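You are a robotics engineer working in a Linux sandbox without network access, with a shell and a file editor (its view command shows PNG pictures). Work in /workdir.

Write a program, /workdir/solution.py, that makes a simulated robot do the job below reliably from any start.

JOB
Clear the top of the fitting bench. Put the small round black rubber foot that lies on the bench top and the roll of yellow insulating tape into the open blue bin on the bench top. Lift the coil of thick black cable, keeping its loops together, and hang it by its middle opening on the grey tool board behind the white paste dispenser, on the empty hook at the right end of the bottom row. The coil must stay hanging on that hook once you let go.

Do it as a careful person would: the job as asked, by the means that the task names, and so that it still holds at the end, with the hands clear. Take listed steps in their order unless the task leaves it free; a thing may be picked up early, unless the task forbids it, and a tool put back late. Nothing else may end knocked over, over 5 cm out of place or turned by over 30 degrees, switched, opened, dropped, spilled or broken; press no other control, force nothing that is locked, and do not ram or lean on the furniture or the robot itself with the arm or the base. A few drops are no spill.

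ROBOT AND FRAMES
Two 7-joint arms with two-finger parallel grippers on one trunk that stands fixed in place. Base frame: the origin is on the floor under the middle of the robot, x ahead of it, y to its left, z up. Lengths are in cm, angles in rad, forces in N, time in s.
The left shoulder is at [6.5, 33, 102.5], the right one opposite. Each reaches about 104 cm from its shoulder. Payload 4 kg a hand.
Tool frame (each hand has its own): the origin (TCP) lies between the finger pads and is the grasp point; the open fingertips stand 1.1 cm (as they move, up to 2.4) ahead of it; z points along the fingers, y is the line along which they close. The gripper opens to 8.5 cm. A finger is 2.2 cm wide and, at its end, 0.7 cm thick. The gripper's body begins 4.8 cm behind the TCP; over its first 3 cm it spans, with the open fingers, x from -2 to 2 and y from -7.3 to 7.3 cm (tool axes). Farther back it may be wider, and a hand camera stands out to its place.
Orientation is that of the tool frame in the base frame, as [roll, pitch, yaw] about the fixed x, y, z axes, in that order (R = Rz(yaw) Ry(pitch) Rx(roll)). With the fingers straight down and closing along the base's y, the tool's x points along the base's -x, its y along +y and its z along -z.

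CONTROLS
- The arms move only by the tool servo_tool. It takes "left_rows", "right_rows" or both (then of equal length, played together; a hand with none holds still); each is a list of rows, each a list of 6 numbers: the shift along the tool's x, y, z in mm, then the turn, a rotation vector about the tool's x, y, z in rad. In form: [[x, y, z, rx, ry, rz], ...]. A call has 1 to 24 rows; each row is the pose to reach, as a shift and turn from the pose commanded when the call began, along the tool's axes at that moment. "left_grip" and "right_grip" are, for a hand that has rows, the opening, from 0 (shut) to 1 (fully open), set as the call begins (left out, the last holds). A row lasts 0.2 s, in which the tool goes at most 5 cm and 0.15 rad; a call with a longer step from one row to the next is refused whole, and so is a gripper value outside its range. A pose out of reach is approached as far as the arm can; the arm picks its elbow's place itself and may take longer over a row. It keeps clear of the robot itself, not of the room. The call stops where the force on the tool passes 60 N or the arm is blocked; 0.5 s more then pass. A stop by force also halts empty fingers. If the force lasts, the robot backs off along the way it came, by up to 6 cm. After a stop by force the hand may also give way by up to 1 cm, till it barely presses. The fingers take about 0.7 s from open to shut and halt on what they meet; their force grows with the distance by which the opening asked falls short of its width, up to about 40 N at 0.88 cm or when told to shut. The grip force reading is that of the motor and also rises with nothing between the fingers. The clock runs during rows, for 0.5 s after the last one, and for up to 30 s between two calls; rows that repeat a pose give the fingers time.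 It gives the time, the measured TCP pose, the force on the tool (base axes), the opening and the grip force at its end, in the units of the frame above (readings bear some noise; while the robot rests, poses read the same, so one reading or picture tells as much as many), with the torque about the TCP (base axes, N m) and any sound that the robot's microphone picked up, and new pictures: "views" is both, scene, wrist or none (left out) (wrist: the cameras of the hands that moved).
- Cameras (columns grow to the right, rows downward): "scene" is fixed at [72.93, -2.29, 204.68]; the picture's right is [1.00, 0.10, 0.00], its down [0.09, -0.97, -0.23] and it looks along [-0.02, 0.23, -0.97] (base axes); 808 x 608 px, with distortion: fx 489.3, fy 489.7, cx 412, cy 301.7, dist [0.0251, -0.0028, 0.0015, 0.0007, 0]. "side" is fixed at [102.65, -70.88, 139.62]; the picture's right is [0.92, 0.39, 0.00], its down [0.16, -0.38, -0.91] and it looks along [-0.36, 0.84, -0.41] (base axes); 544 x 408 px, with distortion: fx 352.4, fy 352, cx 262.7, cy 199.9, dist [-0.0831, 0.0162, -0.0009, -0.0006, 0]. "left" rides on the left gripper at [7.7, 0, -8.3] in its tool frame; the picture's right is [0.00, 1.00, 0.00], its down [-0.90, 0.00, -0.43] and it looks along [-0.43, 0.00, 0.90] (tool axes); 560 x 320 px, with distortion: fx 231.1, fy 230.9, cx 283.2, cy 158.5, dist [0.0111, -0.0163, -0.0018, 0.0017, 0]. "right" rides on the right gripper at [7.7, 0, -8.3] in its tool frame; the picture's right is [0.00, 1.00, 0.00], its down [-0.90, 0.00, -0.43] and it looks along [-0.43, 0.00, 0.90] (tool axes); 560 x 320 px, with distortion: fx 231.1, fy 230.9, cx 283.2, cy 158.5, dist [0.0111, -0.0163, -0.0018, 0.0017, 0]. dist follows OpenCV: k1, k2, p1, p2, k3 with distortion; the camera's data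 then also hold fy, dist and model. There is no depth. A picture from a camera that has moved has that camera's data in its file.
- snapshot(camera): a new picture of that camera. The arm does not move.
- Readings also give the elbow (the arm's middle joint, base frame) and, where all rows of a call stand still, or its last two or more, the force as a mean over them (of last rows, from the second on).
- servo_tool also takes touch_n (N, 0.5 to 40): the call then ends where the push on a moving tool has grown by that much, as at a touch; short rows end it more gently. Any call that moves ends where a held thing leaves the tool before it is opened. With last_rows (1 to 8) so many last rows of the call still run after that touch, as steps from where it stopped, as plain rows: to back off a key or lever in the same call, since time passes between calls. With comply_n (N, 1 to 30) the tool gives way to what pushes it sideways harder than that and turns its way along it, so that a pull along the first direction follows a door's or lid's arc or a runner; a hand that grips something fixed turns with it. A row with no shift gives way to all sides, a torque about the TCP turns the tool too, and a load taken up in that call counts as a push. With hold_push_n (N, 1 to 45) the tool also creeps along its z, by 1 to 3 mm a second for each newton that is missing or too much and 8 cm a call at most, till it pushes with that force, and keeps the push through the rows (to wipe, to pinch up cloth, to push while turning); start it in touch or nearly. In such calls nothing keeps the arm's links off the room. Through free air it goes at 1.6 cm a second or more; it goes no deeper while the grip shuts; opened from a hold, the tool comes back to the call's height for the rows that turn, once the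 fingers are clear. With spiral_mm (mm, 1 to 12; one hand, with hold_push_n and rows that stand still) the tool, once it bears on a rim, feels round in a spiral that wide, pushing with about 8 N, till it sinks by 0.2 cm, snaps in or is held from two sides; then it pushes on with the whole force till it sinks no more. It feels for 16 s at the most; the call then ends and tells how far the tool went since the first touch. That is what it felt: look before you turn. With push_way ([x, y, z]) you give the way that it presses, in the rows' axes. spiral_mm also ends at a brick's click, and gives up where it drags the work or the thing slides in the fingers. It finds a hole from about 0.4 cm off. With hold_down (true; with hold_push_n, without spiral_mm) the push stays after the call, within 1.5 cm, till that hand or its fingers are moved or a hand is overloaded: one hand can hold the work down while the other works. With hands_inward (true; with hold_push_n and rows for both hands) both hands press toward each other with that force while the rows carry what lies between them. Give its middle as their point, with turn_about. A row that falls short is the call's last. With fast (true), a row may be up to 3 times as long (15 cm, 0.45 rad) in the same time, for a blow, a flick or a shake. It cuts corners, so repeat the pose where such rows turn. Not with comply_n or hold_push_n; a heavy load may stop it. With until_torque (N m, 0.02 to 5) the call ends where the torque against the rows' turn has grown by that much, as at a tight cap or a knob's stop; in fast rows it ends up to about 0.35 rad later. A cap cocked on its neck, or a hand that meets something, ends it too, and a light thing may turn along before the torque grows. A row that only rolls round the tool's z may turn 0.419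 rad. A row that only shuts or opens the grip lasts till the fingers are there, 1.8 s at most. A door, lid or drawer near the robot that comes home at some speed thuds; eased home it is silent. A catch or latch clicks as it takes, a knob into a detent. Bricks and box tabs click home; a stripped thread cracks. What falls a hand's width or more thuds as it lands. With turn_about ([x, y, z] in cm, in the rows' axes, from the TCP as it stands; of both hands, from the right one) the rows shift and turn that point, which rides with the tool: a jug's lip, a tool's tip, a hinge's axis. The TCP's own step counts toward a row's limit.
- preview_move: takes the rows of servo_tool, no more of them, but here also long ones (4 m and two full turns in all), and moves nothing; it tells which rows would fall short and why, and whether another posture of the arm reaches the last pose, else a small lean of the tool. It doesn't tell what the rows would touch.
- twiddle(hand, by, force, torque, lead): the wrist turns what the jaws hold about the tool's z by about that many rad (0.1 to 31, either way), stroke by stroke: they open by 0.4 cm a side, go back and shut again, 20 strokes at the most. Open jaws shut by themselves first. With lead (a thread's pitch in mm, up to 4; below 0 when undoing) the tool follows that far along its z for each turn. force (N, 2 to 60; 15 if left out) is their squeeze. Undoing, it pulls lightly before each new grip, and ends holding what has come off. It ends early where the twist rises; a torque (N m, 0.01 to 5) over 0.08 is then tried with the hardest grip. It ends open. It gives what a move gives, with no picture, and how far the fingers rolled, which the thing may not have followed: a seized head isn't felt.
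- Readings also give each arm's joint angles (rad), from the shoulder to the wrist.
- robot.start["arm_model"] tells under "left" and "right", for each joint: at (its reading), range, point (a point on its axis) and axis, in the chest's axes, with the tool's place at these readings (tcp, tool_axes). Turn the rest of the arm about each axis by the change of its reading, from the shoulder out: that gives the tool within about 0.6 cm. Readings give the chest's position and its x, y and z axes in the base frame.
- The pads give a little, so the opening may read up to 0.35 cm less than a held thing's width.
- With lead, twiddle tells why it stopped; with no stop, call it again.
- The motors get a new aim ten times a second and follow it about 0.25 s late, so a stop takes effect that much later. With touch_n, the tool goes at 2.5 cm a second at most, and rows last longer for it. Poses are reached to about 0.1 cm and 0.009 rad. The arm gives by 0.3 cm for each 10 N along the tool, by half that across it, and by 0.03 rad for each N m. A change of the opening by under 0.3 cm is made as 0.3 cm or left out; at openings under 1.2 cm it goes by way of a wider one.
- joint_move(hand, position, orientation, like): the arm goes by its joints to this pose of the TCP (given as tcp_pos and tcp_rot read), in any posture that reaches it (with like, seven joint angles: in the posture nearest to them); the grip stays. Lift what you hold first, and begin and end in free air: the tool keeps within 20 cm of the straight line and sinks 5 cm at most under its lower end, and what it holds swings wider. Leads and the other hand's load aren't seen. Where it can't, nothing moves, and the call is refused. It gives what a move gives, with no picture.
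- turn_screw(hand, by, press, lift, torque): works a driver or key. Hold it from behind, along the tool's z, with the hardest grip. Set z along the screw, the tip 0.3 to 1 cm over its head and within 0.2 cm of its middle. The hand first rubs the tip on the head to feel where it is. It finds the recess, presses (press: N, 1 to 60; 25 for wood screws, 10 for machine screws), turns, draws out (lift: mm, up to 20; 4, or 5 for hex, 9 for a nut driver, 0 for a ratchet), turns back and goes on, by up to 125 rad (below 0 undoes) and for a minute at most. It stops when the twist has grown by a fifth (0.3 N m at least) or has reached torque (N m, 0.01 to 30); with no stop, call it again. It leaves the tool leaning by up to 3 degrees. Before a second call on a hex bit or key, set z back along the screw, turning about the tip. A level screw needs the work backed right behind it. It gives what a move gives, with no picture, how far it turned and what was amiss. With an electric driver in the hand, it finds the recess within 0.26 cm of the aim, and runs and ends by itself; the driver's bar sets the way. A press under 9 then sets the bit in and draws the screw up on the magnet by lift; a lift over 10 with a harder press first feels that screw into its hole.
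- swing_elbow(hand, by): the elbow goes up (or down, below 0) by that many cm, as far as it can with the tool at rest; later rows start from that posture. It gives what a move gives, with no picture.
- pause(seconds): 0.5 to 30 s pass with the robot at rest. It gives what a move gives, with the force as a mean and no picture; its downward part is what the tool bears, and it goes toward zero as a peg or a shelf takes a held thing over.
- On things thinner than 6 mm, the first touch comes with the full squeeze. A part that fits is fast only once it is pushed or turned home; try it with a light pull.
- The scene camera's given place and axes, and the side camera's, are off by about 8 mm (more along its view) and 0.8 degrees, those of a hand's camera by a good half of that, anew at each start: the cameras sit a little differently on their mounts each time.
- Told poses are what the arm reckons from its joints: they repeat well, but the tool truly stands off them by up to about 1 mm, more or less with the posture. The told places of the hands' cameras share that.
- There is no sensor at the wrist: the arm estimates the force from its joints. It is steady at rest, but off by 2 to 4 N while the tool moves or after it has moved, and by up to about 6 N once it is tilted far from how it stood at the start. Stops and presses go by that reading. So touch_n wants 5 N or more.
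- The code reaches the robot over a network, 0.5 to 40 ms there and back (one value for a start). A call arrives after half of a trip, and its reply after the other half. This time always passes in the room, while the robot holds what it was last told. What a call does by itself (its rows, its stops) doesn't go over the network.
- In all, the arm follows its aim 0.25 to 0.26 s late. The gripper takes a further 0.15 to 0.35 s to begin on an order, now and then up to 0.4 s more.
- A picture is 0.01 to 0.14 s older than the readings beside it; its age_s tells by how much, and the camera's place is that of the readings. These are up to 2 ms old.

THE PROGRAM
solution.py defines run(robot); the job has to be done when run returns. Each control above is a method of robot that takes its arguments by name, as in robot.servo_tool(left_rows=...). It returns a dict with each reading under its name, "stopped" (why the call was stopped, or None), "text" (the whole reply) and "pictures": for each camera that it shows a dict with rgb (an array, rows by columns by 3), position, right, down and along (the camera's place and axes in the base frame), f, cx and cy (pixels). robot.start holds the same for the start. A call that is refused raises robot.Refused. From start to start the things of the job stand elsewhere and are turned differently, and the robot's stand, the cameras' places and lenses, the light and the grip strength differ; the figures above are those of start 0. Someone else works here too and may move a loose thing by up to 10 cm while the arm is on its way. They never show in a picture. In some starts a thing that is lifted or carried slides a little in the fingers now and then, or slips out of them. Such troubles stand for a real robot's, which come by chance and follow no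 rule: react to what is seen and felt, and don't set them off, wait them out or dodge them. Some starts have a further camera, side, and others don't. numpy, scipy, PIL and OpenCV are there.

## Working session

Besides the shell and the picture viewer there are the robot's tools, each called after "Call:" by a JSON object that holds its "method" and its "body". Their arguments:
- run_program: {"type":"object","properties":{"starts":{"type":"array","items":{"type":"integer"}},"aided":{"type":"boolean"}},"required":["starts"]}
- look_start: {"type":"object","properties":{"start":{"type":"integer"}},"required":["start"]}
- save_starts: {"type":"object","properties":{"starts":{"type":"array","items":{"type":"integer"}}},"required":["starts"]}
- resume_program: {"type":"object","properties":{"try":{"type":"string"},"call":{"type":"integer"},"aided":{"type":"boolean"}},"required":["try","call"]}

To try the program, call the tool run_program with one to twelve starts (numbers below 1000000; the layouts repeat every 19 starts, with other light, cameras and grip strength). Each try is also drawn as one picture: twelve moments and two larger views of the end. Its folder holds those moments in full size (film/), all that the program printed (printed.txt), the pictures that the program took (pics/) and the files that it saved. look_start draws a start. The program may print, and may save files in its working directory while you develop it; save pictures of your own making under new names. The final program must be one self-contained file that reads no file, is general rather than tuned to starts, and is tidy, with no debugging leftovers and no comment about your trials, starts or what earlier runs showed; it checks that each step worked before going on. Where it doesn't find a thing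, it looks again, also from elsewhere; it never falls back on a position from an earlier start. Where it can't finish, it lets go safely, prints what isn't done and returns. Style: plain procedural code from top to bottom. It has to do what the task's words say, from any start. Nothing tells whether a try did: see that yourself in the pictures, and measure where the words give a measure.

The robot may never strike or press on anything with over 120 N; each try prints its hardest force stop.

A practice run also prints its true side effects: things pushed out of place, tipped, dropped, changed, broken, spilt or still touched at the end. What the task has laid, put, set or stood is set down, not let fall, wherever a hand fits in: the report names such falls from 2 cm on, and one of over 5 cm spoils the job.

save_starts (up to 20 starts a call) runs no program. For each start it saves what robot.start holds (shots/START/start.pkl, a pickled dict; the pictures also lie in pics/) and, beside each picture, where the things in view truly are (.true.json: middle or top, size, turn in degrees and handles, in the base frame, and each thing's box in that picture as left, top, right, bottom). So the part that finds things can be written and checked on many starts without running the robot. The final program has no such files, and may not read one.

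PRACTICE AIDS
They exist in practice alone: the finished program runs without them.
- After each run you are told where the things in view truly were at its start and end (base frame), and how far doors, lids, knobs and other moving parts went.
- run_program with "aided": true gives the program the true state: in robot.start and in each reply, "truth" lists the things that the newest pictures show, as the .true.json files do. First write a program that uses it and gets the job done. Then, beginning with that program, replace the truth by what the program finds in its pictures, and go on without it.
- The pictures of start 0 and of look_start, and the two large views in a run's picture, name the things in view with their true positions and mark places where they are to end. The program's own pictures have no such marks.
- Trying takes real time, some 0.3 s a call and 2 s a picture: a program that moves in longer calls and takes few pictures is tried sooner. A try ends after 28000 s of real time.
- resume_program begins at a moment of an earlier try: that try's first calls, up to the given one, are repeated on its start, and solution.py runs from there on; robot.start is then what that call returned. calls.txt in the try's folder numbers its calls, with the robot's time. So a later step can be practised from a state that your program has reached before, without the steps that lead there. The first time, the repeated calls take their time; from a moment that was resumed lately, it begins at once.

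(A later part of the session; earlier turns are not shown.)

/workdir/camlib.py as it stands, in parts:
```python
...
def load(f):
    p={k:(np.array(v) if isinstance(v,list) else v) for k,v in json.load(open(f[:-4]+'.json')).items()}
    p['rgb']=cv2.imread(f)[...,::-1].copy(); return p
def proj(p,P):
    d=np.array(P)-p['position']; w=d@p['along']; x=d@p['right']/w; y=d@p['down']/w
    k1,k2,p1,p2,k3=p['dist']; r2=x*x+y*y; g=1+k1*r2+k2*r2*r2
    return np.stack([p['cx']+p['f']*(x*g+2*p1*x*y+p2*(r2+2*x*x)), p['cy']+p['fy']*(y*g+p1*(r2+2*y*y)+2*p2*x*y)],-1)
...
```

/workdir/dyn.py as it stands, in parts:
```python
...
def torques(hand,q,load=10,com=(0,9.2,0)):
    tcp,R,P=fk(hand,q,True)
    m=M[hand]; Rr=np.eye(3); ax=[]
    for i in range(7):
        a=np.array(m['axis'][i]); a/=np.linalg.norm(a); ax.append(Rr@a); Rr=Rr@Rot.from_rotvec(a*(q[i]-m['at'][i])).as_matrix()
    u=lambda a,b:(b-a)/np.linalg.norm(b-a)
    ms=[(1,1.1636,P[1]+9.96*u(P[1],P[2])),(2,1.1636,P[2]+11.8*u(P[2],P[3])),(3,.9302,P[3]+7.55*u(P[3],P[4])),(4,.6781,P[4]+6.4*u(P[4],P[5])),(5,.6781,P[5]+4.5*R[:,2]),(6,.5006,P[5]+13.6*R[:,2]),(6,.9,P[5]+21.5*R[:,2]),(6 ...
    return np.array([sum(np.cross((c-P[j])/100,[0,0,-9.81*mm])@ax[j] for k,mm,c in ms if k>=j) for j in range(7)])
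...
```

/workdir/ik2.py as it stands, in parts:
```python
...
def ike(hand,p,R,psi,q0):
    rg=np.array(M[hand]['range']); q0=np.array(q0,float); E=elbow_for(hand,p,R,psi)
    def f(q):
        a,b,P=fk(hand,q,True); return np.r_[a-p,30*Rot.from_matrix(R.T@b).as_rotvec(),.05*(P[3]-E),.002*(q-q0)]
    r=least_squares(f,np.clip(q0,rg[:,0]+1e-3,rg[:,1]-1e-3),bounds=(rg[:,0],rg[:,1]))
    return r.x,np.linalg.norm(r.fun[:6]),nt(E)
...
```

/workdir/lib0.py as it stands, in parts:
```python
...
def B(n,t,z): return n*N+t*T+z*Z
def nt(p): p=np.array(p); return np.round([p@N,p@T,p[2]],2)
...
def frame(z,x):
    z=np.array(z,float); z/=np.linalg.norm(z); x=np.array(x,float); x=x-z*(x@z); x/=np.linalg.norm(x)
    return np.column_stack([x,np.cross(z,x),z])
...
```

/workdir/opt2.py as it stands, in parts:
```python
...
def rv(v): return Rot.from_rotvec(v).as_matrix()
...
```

View /workdir/v/mh.png

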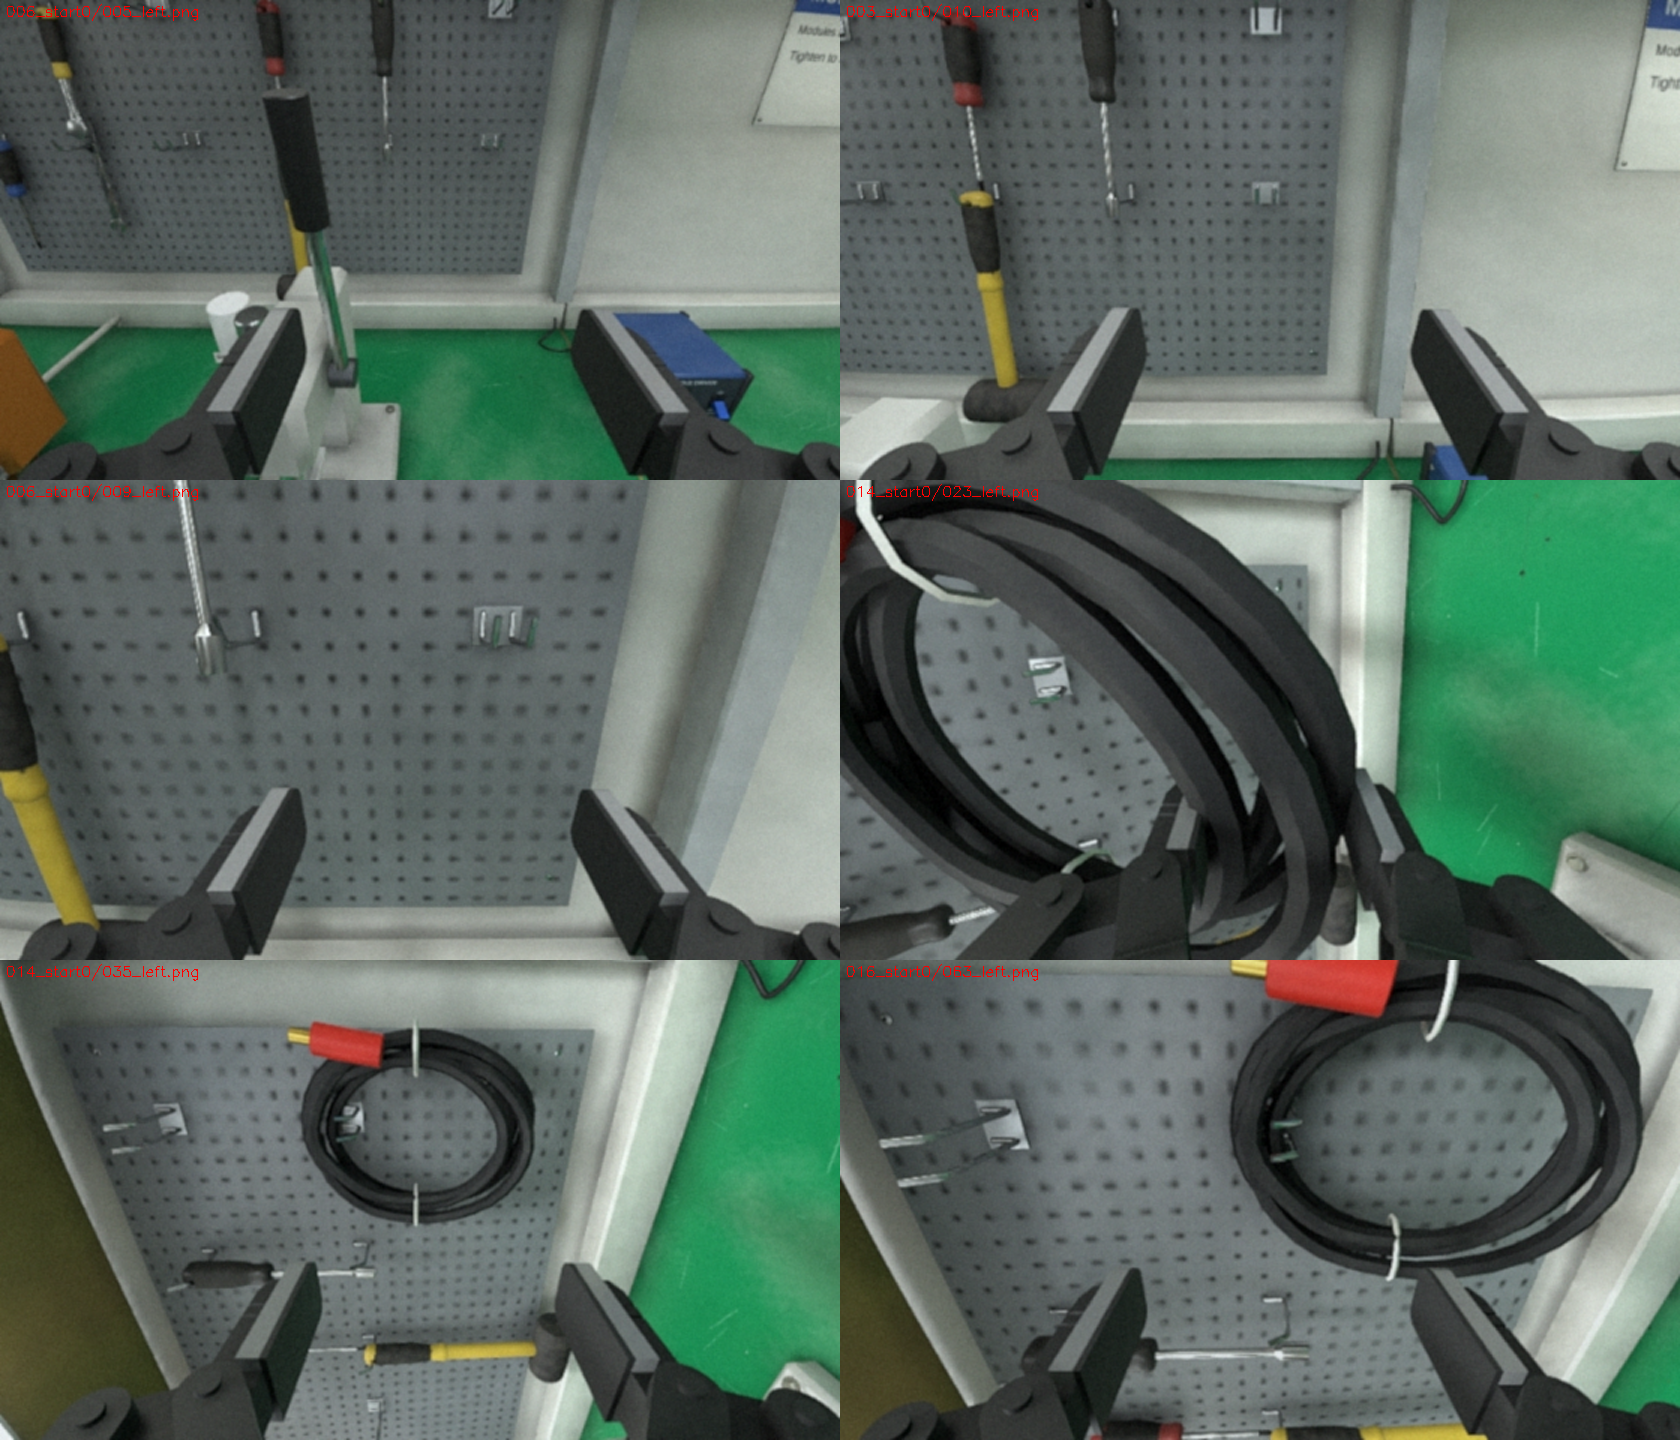

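```bash
cd /workdir; cat > ik5.py <<'E'
from ik2 import *
al=np.radians(20)
def Rof(gam,yaw=0):
    Q=rv(-np.radians(yaw)*Z); gam=np.radians(gam)
    u=Q@(N*np.sin(gam)+Z*np.cos(gam)); x=Q@T; ax=np.cross(u,x)
    return frame(ax*np.cos(al)+u*np.sin(al),x)
def clear(q,ht):
    p,R,P=fk('left',q,True); pts=[P[1],P[3],P[5],p]
    L=np.vstack([np.linspace(a,b,15) for a,b in zip(pts,pts[1:])])
    D=np.array([B(n,ht-19.4+dt,z) for n,dt,z in [(79,0,130),(80,0,124),(81,0,117),(82,0,110),(83,0,103),(78,-2,104),(85,-2,103),(90,-2,100),(78,-2,95),(90,-2,90)]])
    return np.linalg.norm(L[:,None]-D,axis=2).min()-4.6-2
far=np.array([0,-19.44,8.15])
for psi in (45,65):
  for ht in (19.4,9.4,4.4):
    q=[.9,1,1.3,1.5,-1,.5,1.5]
    print('psi',psi,'ht',ht)
    for tag,n,dt,z,gam,yaw in (('viewA',60,4,106,25,0),('viewB',88,2,110,25,0),('viewC',92,12,104,15,0),('S1',58,0,101,80,-15),('S2',75,0,106,60,0),('near',93,-2,110,45,8),('over',103.5,-2,110,45,8),('on',103.7,-2,106,45,8),('g15',112.9,-.5,100.6,15,3),('nudge',115,0,121.3,20,8)):
        p=B(n,ht+dt,z); R=Rof(gam,yaw)
        q,e,E=ike('left',p,R,np.radians(psi),q)
        print('  ',tag.ljust(6),q,'%.1f'%e,'E',E,'clr %.1f'%clear(q,ht),'tau %.1f'%torques('left',q,10,(0,-9.6,5))[1])
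E
python ik5.py
```

```text
psi 45 ht 19.4
   viewA  [ 1.42  0.93  1.08  1.95  1.16  0.75 -0.84] 0.0 E [  8.15   8.95 127.12] clr 24.6 tau 15.6
   viewB  [ 0.74  0.94  1.06  1.65  1.7   0.42 -1.08] 0.0 E [ 29.87  15.02 127.01] clr 14.8 tau 22.9
   viewC  [ 0.59  1.23  0.88  1.24  1.5   0.7  -0.97] 0.0 E [ 36.02  19.77 116.23] clr 24.8 tau 30.5
   S1     [ 1.2   0.69  1.32  1.63 -0.23  1.04  0.57] 0.0 E [ 17.59   6.22 134.58] clr 22.8 tau 15.3
   S2     [ 0.99  0.71  1.3   1.66 -0.17  0.55  0.87] 0.0 E [ 22.95   8.38 134.02] clr 14.4 tau 16.9
   near   [ 0.57  0.79  1.17  1.54 -1.01  0.18  1.85] 0.0 E [ 35.08  10.35 131.59] clr 9.0 tau 23.4
   over   [ 0.26  0.9   1.03  1.19 -0.83  0.29  1.66] 0.0 E [ 44.9    9.48 128.05] clr 7.5 tau 30.3
   on     [ 0.26  0.95  1.01  1.24 -1.02  0.22  1.82] 0.0 E [ 45.48  10.46 126.5 ] clr 7.5 tau 30.6
   g15    [ 0.1   1.35  0.84  0.96 -1.13 -0.52  1.76] 0.0 E [ 54.03  12.43 111.27] clr 11.0 tau 36.2
   nudge  [ 0.02  1.07  0.92  0.74 -2.23 -0.1   3.03] 0.0 E [ 53.87   7.26 122.1 ] clr 7.2 tau 36.8
psi 45 ht 9.4
   viewA  [ 1.51  0.86  1.18  2.27  1.46  0.68 -1.17] 0.0 E [  6.76   5.67 129.39] clr 24.6 tau 10.9
   viewB  [ 0.72  0.86  1.15  1.92  2.37  0.46 -1.72] 0.0 E [ 30.55  13.11 129.4 ] clr 14.8 tau 19.1
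   viewC  [ 0.59  1.14  0.91  1.59  1.93  0.69 -1.44] 0.0 E [ 35.66  18.54 119.5 ] clr 24.8 tau 26.4
   S1     [ 1.37  0.6   1.58  1.92 -0.24  0.9   0.75] 0.0 E [ 15.19   1.89 136.79] clr 22.8 tau 8.8
   S2     [ 1.06  0.63  1.51  1.92 -0.44  0.39  1.29] 0.0 E [ 21.76   5.57 136.08] clr 14.4 tau 11.4
   near   [ 0.52  0.73  1.29  1.75  1.26 -0.31 -0.31] 0.0 E [ 35.88   8.13 133.48] clr 9.0 tau 20.1
   over   [ 0.22  0.83  1.11  1.41  1.57 -0.34 -0.66] 0.0 E [ 45.29   7.04 130.31] clr 7.5 tau 27.4
   on     [ 0.21  0.88  1.08  1.46  1.29 -0.32 -0.4 ] 0.0 E [ 46.29   7.97 128.71] clr 7.5 tau 27.9
   g15    [ 0.05  1.28  0.85  1.23 -0.68 -0.63  1.31] 0.0 E [ 55.3   10.36 114.09] clr 11.4 tau 33.9
   nudge  [-0.    0.98  0.98  1.03  0.17 -0.2   0.64] 0.0 E [ 53.15   5.19 125.44] clr 8.7 tau 34.0
psi 45 ht 4.4
   viewA  [ 1.54  0.83  1.23  2.43 -1.49 -0.67  1.76] 0.0 E [  6.64   4.51 130.32] clr 24.6 tau 8.9
   viewB  [ 0.68  0.83  1.19  2.04 -0.49 -0.54  1.17] 0.0 E [ 31.74  12.18 130.32] clr 14.8 tau 17.7
   viewC  [ 0.57  1.11  0.93  1.73 -1.01 -0.73  1.49] 0.0 E [ 36.39  17.83 120.64] clr 24.8 tau 24.7
   S1     [ 0.39  0.11  0.13  2.01 -2.53 -0.97  3.05] 0.1 E [ 14.32   0.05 137.53] clr 22.9 tau 13.5
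   S2     [ 0.32  0.18  0.37  2.02 -2.   -0.55  3.05] 0.3 E [ 21.76   4.55 136.8 ] clr 14.5 tau 16.2
   near   [ 0.47  0.7   1.34  1.83  1.14 -0.42 -0.13] 0.0 E [ 37.     6.99 134.13] clr 9.0 tau 18.9
   over   [ 0.17  0.81  1.14  1.48  1.37 -0.42 -0.42] 0.0 E [ 46.12   5.61 131.06] clr 7.5 tau 26.4
   on     [ 0.16  0.86  1.11  1.53  1.13 -0.41 -0.2 ] 0.0 E [ 47.3    6.48 129.46] clr 7.5 tau 27.0
   g15    [ 0.    1.26  0.86  1.33 -0.52 -0.71  1.16] 0.0 E [ 56.51   8.78 115.  ] clr 11.4 tau 33.1
   nudge  [-0.04  0.95  1.    1.13  0.31 -0.31  0.51] 0.0 E [ 53.52   3.75 126.48] clr 9.1 tau 33.0
psi 65 ht 19.4
   viewA  [ 1.52  1.15  1.38  1.95  0.76  0.49 -0.51] 0.0 E [  2.44  10.34 118.99] clr 24.6 tau 14.9
   viewB  [ 0.84  1.13  1.38  1.65  1.53  0.14 -1.1 ] 0.0 E [ 26.58  19.24 119.81] clr 14.8 tau 22.0
   viewC  [ 0.69  1.37  1.2   1.24  1.16  0.48 -0.86] 0.0 E [ 32.57  21.93 110.41] clr 24.8 tau 29.2
   S1     [ 1.24  0.9   1.62  1.63 -0.56  1.16  0.86] 0.0 E [ 14.03  11.29 128.25] clr 22.8 tau 15.8
   S2     [ 1.04  0.92  1.6   1.66 -0.72  0.68  1.32] 0.0 E [ 20.33  13.98 127.47] clr 14.4 tau 17.2
   near   [ 0.64  0.99  1.49  1.55 -1.47  0.44  2.12] 0.0 E [ 33.9   15.79 125.15] clr 9.0 tau 23.1
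   over   [ 0.34  1.05  1.38  1.19 -1.33  0.49  1.92] 0.0 E [ 44.25  13.79 122.77] clr 7.5 tau 29.8
   on     [ 0.35  1.1   1.35  1.25 -1.48  0.44  2.03] 0.0 E [ 44.52  14.74 120.89] clr 7.5 tau 29.9
   g15    [ 0.19  1.46  1.17  0.97 -1.29 -0.35  1.62] 0.0 E [ 51.96  14.95 106.64] clr 11.3 tau 35.3
   nudge  [ 0.08  1.16  1.27  0.75 -0.93  0.11  1.42] 0.0 E [ 53.41   9.94 118.62] clr 7.9 tau 36.4
psi 65 ht 9.4
   viewA  [ 1.6   1.11  1.46  2.28  1.26  0.34 -1.01] 0.0 E [  0.65   7.62 120.71] clr 24.6 tau 10.7
   viewB  [ 0.81  1.09  1.45  1.93  2.96  0.3  -2.49] 0.0 E [ 27.77  18.46 121.47] clr 14.8 tau 18.6
   viewC  [ 0.71  1.32  1.23  1.59  1.86  0.43 -1.6 ] 0.0 E [ 31.69  21.61 112.35] clr 24.8 tau 24.9
   S1     [ 1.34  0.84  1.81  1.92 -0.58  1.03  1.1 ] 0.0 E [ 12.06   8.55 130.15] clr 22.8 tau 10.7
   S2     [ 1.05  0.87  1.76  1.92 -1.01  0.62  1.77] 0.0 E [ 20.15  12.56 129.2 ] clr 14.4 tau 12.9
   near   [ 0.58  0.95  1.59  1.75 -1.86  0.6   2.62] 0.0 E [ 35.91  14.41 126.54] clr 9.0 tau 20.3
   over   [ 0.29  1.01  1.45  1.41 -1.75  0.59  2.42] 0.0 E [ 45.49  12.14 124.26] clr 7.5 tau 27.0
   on     [ 0.29  1.06  1.41  1.46 -1.9   0.56  2.55] 0.0 E [ 46.11  13.04 122.34] clr 7.5 tau 27.3
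   g15    [ 0.18  1.8   1.87  1.24 -3.05  0.28  2.7 ] 0.1 E [ 53.13  13.83 108.3 ] clr 11.5 tau 32.0
   nudge  [ 0.07  1.11  1.32  1.04 -2.49  0.27  3.01] 0.0 E [ 53.12   8.95 120.7 ] clr 9.2 tau 33.5
psi 65 ht 4.4
   viewA  [ 1.62  1.08  1.51  2.44 -1.43 -0.32  1.71] 0.0 E [  0.5    6.83 121.6 ] clr 24.6 tau 9.1
   viewB  [ 0.76  1.07  1.49  2.04  0.01 -0.45  0.49] 0.0 E [ 29.5   18.05 122.17] clr 14.8 tau 17.4
   viewC  [ 0.69  1.3   1.24  1.74 -0.96 -0.48  1.21] 0.0 E [ 32.38  21.36 113.02] clr 24.8 tau 23.3
   S1     [ 0.41  0.11  0.15  2.02 -2.53 -0.96  3.05] 0.2 E [ 11.77   7.53 130.97] clr 22.9 tau 13.4
   S2     [ 0.37  0.19  0.44  2.02 -2.   -0.53  3.05] 0.4 E [ 21.05  12.13 129.93] clr 14.5 tau 15.7
   near   [ 0.52  0.93  1.63  1.83  1.19 -0.7  -0.37] 0.0 E [ 37.84  13.49 127.06] clr 9.0 tau 19.5
   over   [ 0.25  1.    1.47  1.49  1.27 -0.67 -0.55] 0.0 E [ 46.87  10.94 124.77] clr 7.5 tau 26.1
   on     [ 0.24  1.05  1.43  1.54  1.13 -0.66 -0.44] 0.0 E [ 47.64  11.78 122.85] clr 7.5 tau 26.5
   g15    [ 0.1   1.41  1.18  1.33 -0.49 -0.59  0.81] 0.0 E [ 54.47  12.64 108.83] clr 11.4 tau 31.9
   nudge  [ 0.04  1.09  1.35  1.13  0.57 -0.4  -0.04] 0.0 E [ 53.84   7.82 121.36] clr 9.3 tau 32.5
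```

```bash
cd /workdir; python - <<'E'
import json,glob
from camlib import *
def col(p,P):
    u,v=proj(p,P).round().astype(int); 
    if not(1<u<p['rgb'].shape[1]-2 and 1<v<p['rgb'].shape[0]-2): return np.zeros(3,int)
    return np.median(p['rgb'][v-1:v+2,u-1:u+2].reshape(-1,3),0).astype(int)
for s in range(20):
    f=f'shots/{s}/pics/000_scene.png'; p=load(f); im=p['rgb'].astype(float)
    th={t['name']:t for t in json.load(open(f[:-4]+'.true.json'))['things']}
    def box(n,fn):
        l,t,r,b=th[n]['box']; x=p['rgb'][t:b+1,l:r+1].reshape(-1,3).astype(int); k=fn(x); return np.median(x[k>=np.percentile(k,70)],0).astype(int)
    g=im[(im[...,1]>1.5*im[...,0])&(im[...,1]>1.2*im[...,2])]
    b=nt(th['parts bin']['centre'])
    print(s,'green',np.median(g,0).astype(int),'foot',box('rubber foot',lambda x:-x[:,1]),'coil',box('tied cable coil',lambda x:-x[:,1]),'tape',box('insulating tape',lambda x:x[:,0]-x[:,2]),'bin',box('parts bin',lambda x:x[:,2]-x[:,0]),'ctrl',col(p,B(100,b[1]-26,88)),'floor',col(p,B(45,b[1]-20,78)))
E
```

```text
0 green [ 59 140  93] foot [53 62 59] coil [39 45 41] tape [246 223 107] bin [ 78 118 207] ctrl [ 74 102 153] floor [109 114 109]
1 green [ 54 131  90] foot [48 60 60] coil [35 40 38] tape [221 197  93] bin [ 71 105 196] ctrl [ 65  90 143] floor [93 97 97]
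2 green [ 57 128  80] foot [67 65 60] coil [43 42 37] tape [224 198  94] bin [ 67  99 177] ctrl [ 70  90 130] floor [106 102  93]
3 green [ 48 115  75] foot [56 61 59] coil [36 41 38] tape [218 194  86] bin [ 51  85 165] ctrl [ 56  80 119] floor [ 95 101  95]
4 green [ 70 160  95] foot [83 91 75] coil [46 49 39] tape [254 239 121] bin [ 86 129 209] ctrl [ 89 117 153] floor [139 138 120]
5 green [ 48 114  77] foot [53 56 56] coil [37 39 37] tape [222 191  86] bin [ 57  93 182] ctrl [ 66  85 126] floor [104 105 100]
6 green [ 67 165 111] foot [60 79 77] coil [44 51 47] tape [246 241 117] bin [ 83 131 232] ctrl [ 81 117 175] floor [117 130 126]
7 green [ 65 149  97] foot [73 71 70] coil [48 50 46] tape [251 229 113] bin [ 81 120 217] ctrl [ 77 103 153] floor [156 147 132]
8 green [ 59 137  86] foot [51 64 52] coil [43 45 39] tape [243 215  91] bin [ 76 114 203] ctrl [ 74  96 140] floor [106 109  99]
9 green [ 61 141  91] foot [56 60 57] coil [45 47 43] tape [241 208  83] bin [ 78 110 194] ctrl [ 74  97 144] floor [85 84 83]
10 green [ 52 136  91] foot [47 54 54] coil [35 43 40] tape [219 206  92] bin [ 59 101 195] ctrl [ 62  92 144] floor [83 93 91]
11 green [ 54 126  82] foot [56 58 58] coil [38 41 37] tape [219 191  78] bin [ 56  88 168] ctrl [ 64  87 130] floor [91 92 87]
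12 green [ 58 145  93] foot [44 51 45] coil [42 48 43] tape [238 230 115] bin [ 73 120 212] ctrl [ 72 104 151] floor [113 122 112]
13 green [ 56 142  95] foot [64 70 72] coil [42 48 45] tape [244 219  92] bin [ 73 115 214] ctrl [ 65  94 148] floor [ 98 104 101]
14 green [ 54 119  72] foot [43 48 40] coil [39 39 32] tape [217 184  80] bin [ 52  81 149] ctrl [ 67  85 116] floor [93 92 82]
15 green [ 46 114  74] foot [32 39 34] coil [29 32 29] tape [196 172  68] bin [ 65  94 167] ctrl [ 57  78 120] floor [69 73 69]
16 green [ 58 135  85] foot [50 53 46] coil [41 43 36] tape [250 212  81] bin [ 76 110 195] ctrl [ 66  88 132] floor [94 91 84]
17 green [ 45 117  80] foot [47 53 55] coil [32 37 36] tape [202 182  79] bin [ 55  90 178] ctrl [ 53  78 126] floor [79 85 86]
18 green [ 50 119  77] foot [41 45 40] coil [35 37 34] tape [212 180  70] bin [ 63  94 172] ctrl [ 63  85 127] floor [ 98 102 100]
19 green [ 48 116  75] foot [29 35 30] coil [31 36 32] tape [196 176  74] bin [ 57  86 155] ctrl [ 55  80 119] floor [69 73 69]
```

```bash
mkdir -p /workdir/src && cd /workdir && cat > src/a_head.py <<'E'
"""Clear the fitting bench: foot and tape into the bin, the cable coil onto its hook.

Lengths are in cm and angles in degrees. Places are given in the bench's frame:
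from the robot's origin, x runs to the right along the front edge, y into the
bench and z up.
"""
import itertools

import cv2
import numpy as np
from scipy.spatial.transform import Rotation

X, Y, Z = np.eye(3)
BENCH_TOP = 78.0
COIL_AXES = np.array([10.4, 8.7])       # half axes of the bundle's centre line
BIN_HALF = np.array([11.5, 8.0])        # half length and width of the rim

# colour, height of the outline over the bench, half size, least score of a find
THINGS = {
    "foot": dict(colour="black", height=0.8, radius=1.6, sure=0.35),
    "tape": dict(colour="yellow", height=0.95, radius=3.1, sure=0.5),
    "coil": dict(colour="black", height=2.0, radius=12.5, sure=0.5),
    "bin": dict(colour="blue", height=8.4, radius=14.5, sure=0.5),
}

# the bench's frame, the newest readings of both hands and the newest pictures
state = {}


class Trouble(Exception):
    """A step cannot be finished."""


E
cat > src/b_see.py <<'E'
# ---------------------------------------------------------------- pictures

def project(picture, points):
    """Columns and rows at which the points appear; far outside where they cannot."""
    offset = points - picture["position"]
    depth = np.maximum(offset @ picture["along"], 1e-3)
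    u, v = offset @ picture["right"] / depth, offset @ picture["down"] / depth
    k1, k2, p1, p2, k3 = picture.get("dist", np.zeros(5))
    r2 = u * u + v * v
    gain = 1 + r2 * (k1 + r2 * (k2 + r2 * k3))
    column = picture["cx"] + picture["f"] * (u * gain + 2 * p1 * u * v + p2 * (r2 + 2 * u * u))
    row = picture["cy"] + picture.get("fy", picture["f"]) * (v * gain + p1 * (r2 + 2 * v * v) + 2 * p2 * u * v)
    return np.where((r2 < 2.5)[..., None], np.stack([column, row], -1), -1e3).astype(np.float32)


def colour_map(picture, colour):
    """How much each pixel has of the colour, from 0 to 1."""
    red, green, blue = np.moveaxis(picture["rgb"].astype(np.float32) + 2, -1, 0)
    if colour == "black":
        value = np.maximum(np.maximum(red, green), blue)
        amount = np.log(0.8 * np.percentile(value, 70) / value) / 0.65
    else:
        amount = {"green": lambda: (green / np.maximum(red, blue) - 1.1) / 0.15,
                  "yellow": lambda: (np.minimum(red, 1.15 * green) / blue - 1.3) / 0.5,
                  "blue": lambda: (blue / np.maximum(red, 0.7 * green) - 1.5) / 0.5,
                  "red": lambda: (red / np.maximum(green, blue) - 1.4) / 0.5}[colour]()
    return np.clip(amount, 0, 1).astype(np.float32)


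def plane_grid(centre, half, scale, axes=(X, Y)):
    """Points of a plane round centre, scale of them to the cm."""
    u, v = np.meshgrid(*(np.arange(-round(h * scale), round(h * scale) + 1) / scale
                         for h in np.broadcast_to(half, 2)))
    return centre + u[..., None] * axes[0] + v[..., None] * axes[1]


def flatten(picture, layer, grid):
    """The layer's values at the grid's points, and which points are in plain view."""
    pixels = project(picture, grid)
    clear = picture.get("clear", np.ones(layer.shape, np.float32))
    return (cv2.remap(layer, pixels, None, cv2.INTER_LINEAR),
            cv2.remap(clear, pixels, None, cv2.INTER_NEAREST))


def mean_under(values, seen, mask):
    """Mean of the seen values under the mask at each place, and the share that is seen."""
    kernel = (mask / mask.sum()).astype(np.float32)
    share = cv2.filter2D(seen, -1, kernel, borderType=cv2.BORDER_CONSTANT)
    total = cv2.filter2D(values * seen, -1, kernel, borderType=cv2.BORDER_CONSTANT)
    return total / np.maximum(share, 0.05), share


def outline(name, yaw, scale):
    """Masks of a thing's body and of the band round it, as seen from above."""
    u, v, _ = np.moveaxis(plane_grid(np.zeros(3), THINGS[name]["radius"] + 2, scale) @ turn(Z, yaw), -1, 0)
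    r = np.hypot(u, v)
    if name == "foot":
        return r < 1.5, (r > 1.6) & (r < 2.6)
    if name == "tape":
        return (r > 1.9) & (r < 3.1), (r < 1.0) | (r > 3.1) & (r < 4.1)
    if name == "coil":
        off = np.abs(r - r / np.maximum(np.hypot(u / COIL_AXES[0], v / COIL_AXES[1]), 1e-6)) + 9 * (r < 1)
        return off < 1.9, (off > 2.0) & (off < 3.8)
    off = np.maximum(np.abs(u) - BIN_HALF[0], np.abs(v) - BIN_HALF[1])
    return (off < 0) & (off > -2.5), (off > 0) & (off < 2)


def best_match(picture, layer, name, centre, half, scale, yaws, axes):
    """Score, place and yaw of the best fit of a thing's outline in a plane."""
    margin = THINGS[name]["radius"] + 2
    grid = plane_grid(centre, np.add(half, margin), scale, axes)
    values, seen = flatten(picture, layer, grid)
    inner = np.s_[round(margin * scale):-round(margin * scale)]
    best = (-1.0, centre, 0.0)
    for yaw in yaws:
        body_mask, band_mask = outline(name, yaw, scale)
        body, body_seen = mean_under(values, seen, body_mask)
        band, band_seen = mean_under(values, seen, band_mask)
        score = body - (2 if name == "foot" else 1) * band
        score = np.where(np.minimum(body_seen, band_seen) > 0.5, score, -1)[inner, inner]
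        peak = np.unravel_index(np.argmax(score), score.shape)
        if score[peak] > best[0]:
            best = (float(score[peak]), grid[inner, inner][peak], yaw)
    return best


def find(picture, name, centre, half, axes=(X, Y)):
    """Place and yaw of a thing within half of centre, in the plane of the axes; or None."""
    thing = THINGS[name]
    layer = colour_map(picture, thing["colour"])
    small = thing["radius"] < 5
    yaws = [0] if small else range(-90, 90, 10)
    _, place, yaw = best_match(picture, layer, name, centre, half, 4 if small else 1.5, yaws, axes)
    yaws = [0] if small else yaw + np.arange(-8, 9, 2)
    score, place, yaw = best_match(picture, layer, name, place, 1, 12 if small else 4, yaws, axes)
    return dict(place=place, yaw=yaw, score=score) if score > thing["sure"] else None


def find_bench(picture):
    """Heading of the bench's front edge, and its distance and the back edge's from the robot."""
    grid = plane_grid(np.array([70.0, 0.0, BENCH_TOP]), 110, 2)
    green, _ = flatten(picture, colour_map(picture, "green"), grid)
    mask = cv2.morphologyEx((green > 0.5).astype(np.uint8), cv2.MORPH_OPEN, np.ones((5, 5), np.uint8))
    top = grid[mask > 0]
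    if len(top) < 4000:
        raise Trouble("the bench is not in view")
    best = (0,)
    for heading in np.arange(-90, 90, 0.25):
        depth = top[::3] @ turn(Z, heading) @ Y
        front, back = np.percentile(depth, [0.3, 99.7])
        best = max(best, (1 / (back - front), heading, front, back))
    _, heading, front, back = best
    return (heading, front, back) if front + back > 0 else (heading + 180, -back, -front)


E
cat > src/c_geo.py <<'E'
def turn(axis, angle):
    return Rotation.from_rotvec(np.radians(angle) * axis).as_matrix()


E
cat > t_scene.py <<'E'
import pickle,json,time,sys
exec(open('src/a_head.py').read()+open('src/c_geo.py').read()+open('src/b_see.py').read())
np.set_printoptions(precision=1,suppress=True,linewidth=200)
for s in range(20):
    d=pickle.load(open(f'shots/{s}/start.pkl','rb')); p=d['pictures']['scene']
    th={t['name']:t for t in json.load(open(f'shots/{s}/pics/000_scene.true.json'))['things']}
    t0=time.time(); h,f,b=find_bench(p); A=turn(Z,h)
    p={**p,**{k:A.T@p[k] for k in ('position','right','down','along')}}
    out='%2d %.1f %.1f %.1f'%(s,h,f,b)
    for n,tn in (('foot','rubber foot'),('tape','insulating tape'),('coil','tied cable coil'),('bin','parts bin')):
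        r=find(p,n,np.array([30,f+20,BENCH_TOP+THINGS[n]['height']]),(60,22))
        tr=A.T@th[tn]['centre']
        out+=' | %s '%n+('NONE' if r is None else '%s %.2f'%((r['place']-tr)[:2],r['score'])+('' if n in('foot','tape') else ' %d'%((r['yaw']+h-th[tn]['yaw']+(90 if n=='bin' else 0)+90)%180-90)))
    print(out,'%.1fs'%(time.time()-t0))
E
python t_scene.py
```

```text
 0 -44.8 48.1 118.0 | foot [-0.1 -1.3] 0.85 | tape [-0.3 -1.2] 0.85 | coil [-0.4 -1.5] 0.64 2 | bin [-0.6 -1.2] 0.82 0 0.7s
 1 -44.2 49.1 118.5 | foot [-0.1  0.2] 0.77 | tape [-0.  -0.1] 0.80 | coil [-0.2  0.4] 0.54 -1 | bin [-0.6  0.1] 0.83 0 0.7s
 2 -44.5 49.7 118.7 | foot [-2.   0.5] 0.61 | tape [-1.8  0.4] 0.80 | coil [-2.3  0. ] 0.69 0 | bin [-3.7  0.6] 0.83 0 0.7s
 3 -45.5 50.5 119.9 | foot [-1.3  0.8] 0.59 | tape [-1.   0.9] 0.88 | coil [-0.6  1.2] 0.75 0 | bin [-2.9  0.2] 0.78 0 0.7s
 4 -44.5 48.5 118.0 | foot [ 0.6 -0.8] 0.49 | tape [ 0.5 -0.8] 0.82 | coil [ 0.9 -1.1] 0.70 0 | bin [-0.3 -0.9] 0.80 0 0.7s
 5 -44.8 51.1 121.2 | foot [-2.   1.6] 0.69 | tape [-2.   1.7] 0.83 | coil [-1.9  1.4] 0.73 2 | bin [-3.9  1.4] 0.71 0 0.7s
 6 -44.0 48.3 117.9 | foot [ 0.2 -0.7] 0.67 | tape [ 0.  -0.8] 0.80 | coil [ 0.1 -0.6] 0.65 0 | bin [-0.4 -0.6] 0.84 1 0.7s
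 7 -45.8 50.0 119.6 | foot [-1.8 -0.2] 0.75 | tape [-1.6  0.1] 0.81 | coil [-2.3  0.3] 0.58 -6 | bin [-2.9 -0.8] 0.74 0 0.6s
 8 -45.5 50.5 121.3 | foot [-1.   0.7] 0.74 | tape [-1.2  1. ] 0.74 | coil [-1.5  0.7] 0.71 1 | bin [-1.5  0.1] 0.71 0 0.7s
 9 -44.8 48.6 118.2 | foot [ 1.1 -1. ] 0.84 | tape [ 0.8 -0.7] 0.74 | coil [ 0.5 -0.2] 0.55 -5 | bin [ 0.8 -1.3] 0.76 0 0.7s
10 -44.2 50.5 120.3 | foot [0.6 1.2] 0.79 | tape [0.5 1.7] 0.84 | coil [0.2 1.3] 0.69 0 | bin [-1.1  1.5] 0.69 0 0.7s
11 -45.0 49.1 118.8 | foot [ 0.7 -0.4] 0.81 | tape [ 0.9 -0.3] 0.78 | coil [ 1.  -0.5] 0.71 2 | bin [-0.5 -0.8] 0.70 0 0.7s
12 -44.8 50.7 121.6 | foot [0.2 1.2] 0.87 | tape [0.3 1.6] 0.80 | coil [0.1 1.2] 0.68 2 | bin [-0.6  1.1] 0.75 0 0.7s
13 -44.8 48.2 117.8 | foot [-1.6 -1. ] 0.72 | tape [-1.9 -0.9] 0.76 | coil [-2.  -0.5] 0.62 -4 | bin [-1.9 -1.3] 0.77 0 0.8s
14 -45.5 48.6 118.0 | foot [ 1.1 -1.3] 0.76 | tape [ 1.2 -1. ] 0.80 | coil [ 1.5 -1.1] 0.66 1 | bin [-0.4 -1.5] 0.75 0 0.8s
15 -45.2 50.1 120.3 | foot [-2.1  0.4] 0.88 | tape [-2.7  0.7] 0.69 | coil [-2.7  0.7] 0.68 1 | bin [-2.   0.1] 0.76 0 0.8s
16 -45.0 49.9 120.6 | foot [1.3 0.3] 0.89 | tape [1.  0.8] 0.71 | coil [0.4 0.8] 0.57 0 | bin [ 1.  -1.1] 0.66 0 0.8s
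17 -44.8 49.7 118.9 | foot [-0.2  0.3] 0.83 | tape [-0.1  0.2] 0.80 | coil [-0.3  0.7] 0.64 -3 | bin [-1.4  0.1] 0.75 0 0.7s
18 -44.5 50.1 121.1 | foot [-0.6  0.8] 0.92 | tape [-0.8  1.1] 0.73 | coil [-1.7  1. ] 0.61 0 | bin [-2.2 -0.6] 0.59 0 0.7s
19 -45.0 48.8 118.1 | foot [-0.2 -0.6] 0.89 | tape [-0.5 -0.6] 0.80 | coil [-0.3 -0.9] 0.62 2 | bin [-0.9 -0.7] 0.87 0 0.7s
```

```bash
cd /workdir && cat > src/c_geo.py <<'E'
# ---------------------------------------------------------------- geometry

def turn(axis, angle):
    return Rotation.from_rotvec(np.radians(angle) * axis).as_matrix()


def frame(z, x):
    """Tool axes with the fingers along z and the camera toward x."""
    return np.column_stack([x, np.cross(z, x), z])


def leaning(azimuth, lean):
    """Fingers down, leaning by lean toward an azimuth that counts from y toward x."""
    return turn(Z, -azimuth) @ turn(X, lean) @ frame(-Z, Y)


def fingertip(width):
    """How far the fingertips stand ahead of the TCP at this opening."""
    return np.interp(width, [0, 3, 6.2, 8.5], [2.4, 2.3, 1.8, 1.1])


def hand_sections(width):
    """Cuts through the hand from the tips back: tool z, and half sizes in x and y."""
    tip, inside = fingertip(width), width / 2
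    return np.array([[tip, 1.1, inside + 0.8], [tip - 3.5, 1.1, inside + 1.3], [tip - 5, 1.9, inside + 3.1],
                     [-8.7, 2.4, max(inside + 2.5, 6.3)], [-11, 3.75, 4.5], [-16, 4.6, 4.6]])


def hand_points(width):
    """Points on the hand's outer skin, in its tool frame."""
    cuts = hand_sections(width)[::-1]
    z = np.arange(fingertip(width), -16, -0.6)
    x, y = np.interp(z, cuts[:, 0], cuts[:, 1]), np.interp(z, cuts[:, 0], cuts[:, 2])
    return np.vstack([np.column_stack([side * a * x, side * b * y, z]) for side in (1, -1)
                      for a, b in ((1, 0), (1, 0.5), (0.6, 1), (-0.6, 1), (-1, 0.5))])


E
cat > t_mask.py <<'E'
exec(open('src/a_head.py').read()+open('src/c_geo.py').read()+open('src/b_see.py').read())
from camlib import load
def past_fingers(picture,pos,rot,width):
    clear=np.ones(picture['rgb'].shape[:2],np.float32)
    tip,inside=fingertip(width),width/2
    for side in (1,-1):
        for part in (((tip+.2,1.3,-.15,1.0),(tip-4.2,1.3,-.15,1.6)),((tip-3.4,1.9,-.3,1.8),(tip-4.2,2.0,-.8,2.6),(tip-6,2.0,-2.2,4.0))):
            pts=np.array([[a*x,side*(inside+y),z] for z,x,*ys in part for y in ys for a in (1,-1)])
            px=project(picture,pos+pts@rot.T); px=px[px[:,0]>-1e3]
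            cv2.fillConvexPoly(clear,cv2.convexHull(px.astype(np.int32)),0)
    return clear
ims=[]
for f,w in (('runs/017_start1/pics/003_right.png',8.51),('runs/014_start0/pics/005_left.png',6.4),('runs/014_start0/pics/009_left.png',4.5),('runs/016_start0/pics/'+sorted(x for x in __import__('os').listdir('runs/016_start0/pics') if x.endswith('left.png'))[-3],0)):
    p=load(f); y=p['right']; z=.9026*p['along']-.4305*p['down']; x=np.cross(y,z); R=np.column_stack([x,y,z]); pos=p['position']-R@[7.7,0,-8.3]
    c=past_fingers(p,pos,R,w); im=p['rgb'].copy(); e=cv2.morphologyEx(c,cv2.MORPH_GRADIENT,np.ones((2,2)))>0; im[e]=(255,0,0); ims.append(cv2.resize(im[...,::-1],None,fx=1.4,fy=1.4))
cv2.imwrite('v/mask.png',np.vstack([np.hstack(ims[:2]),np.hstack(ims[2:])]))
E
python t_mask.py
```

```text
(no output)
```

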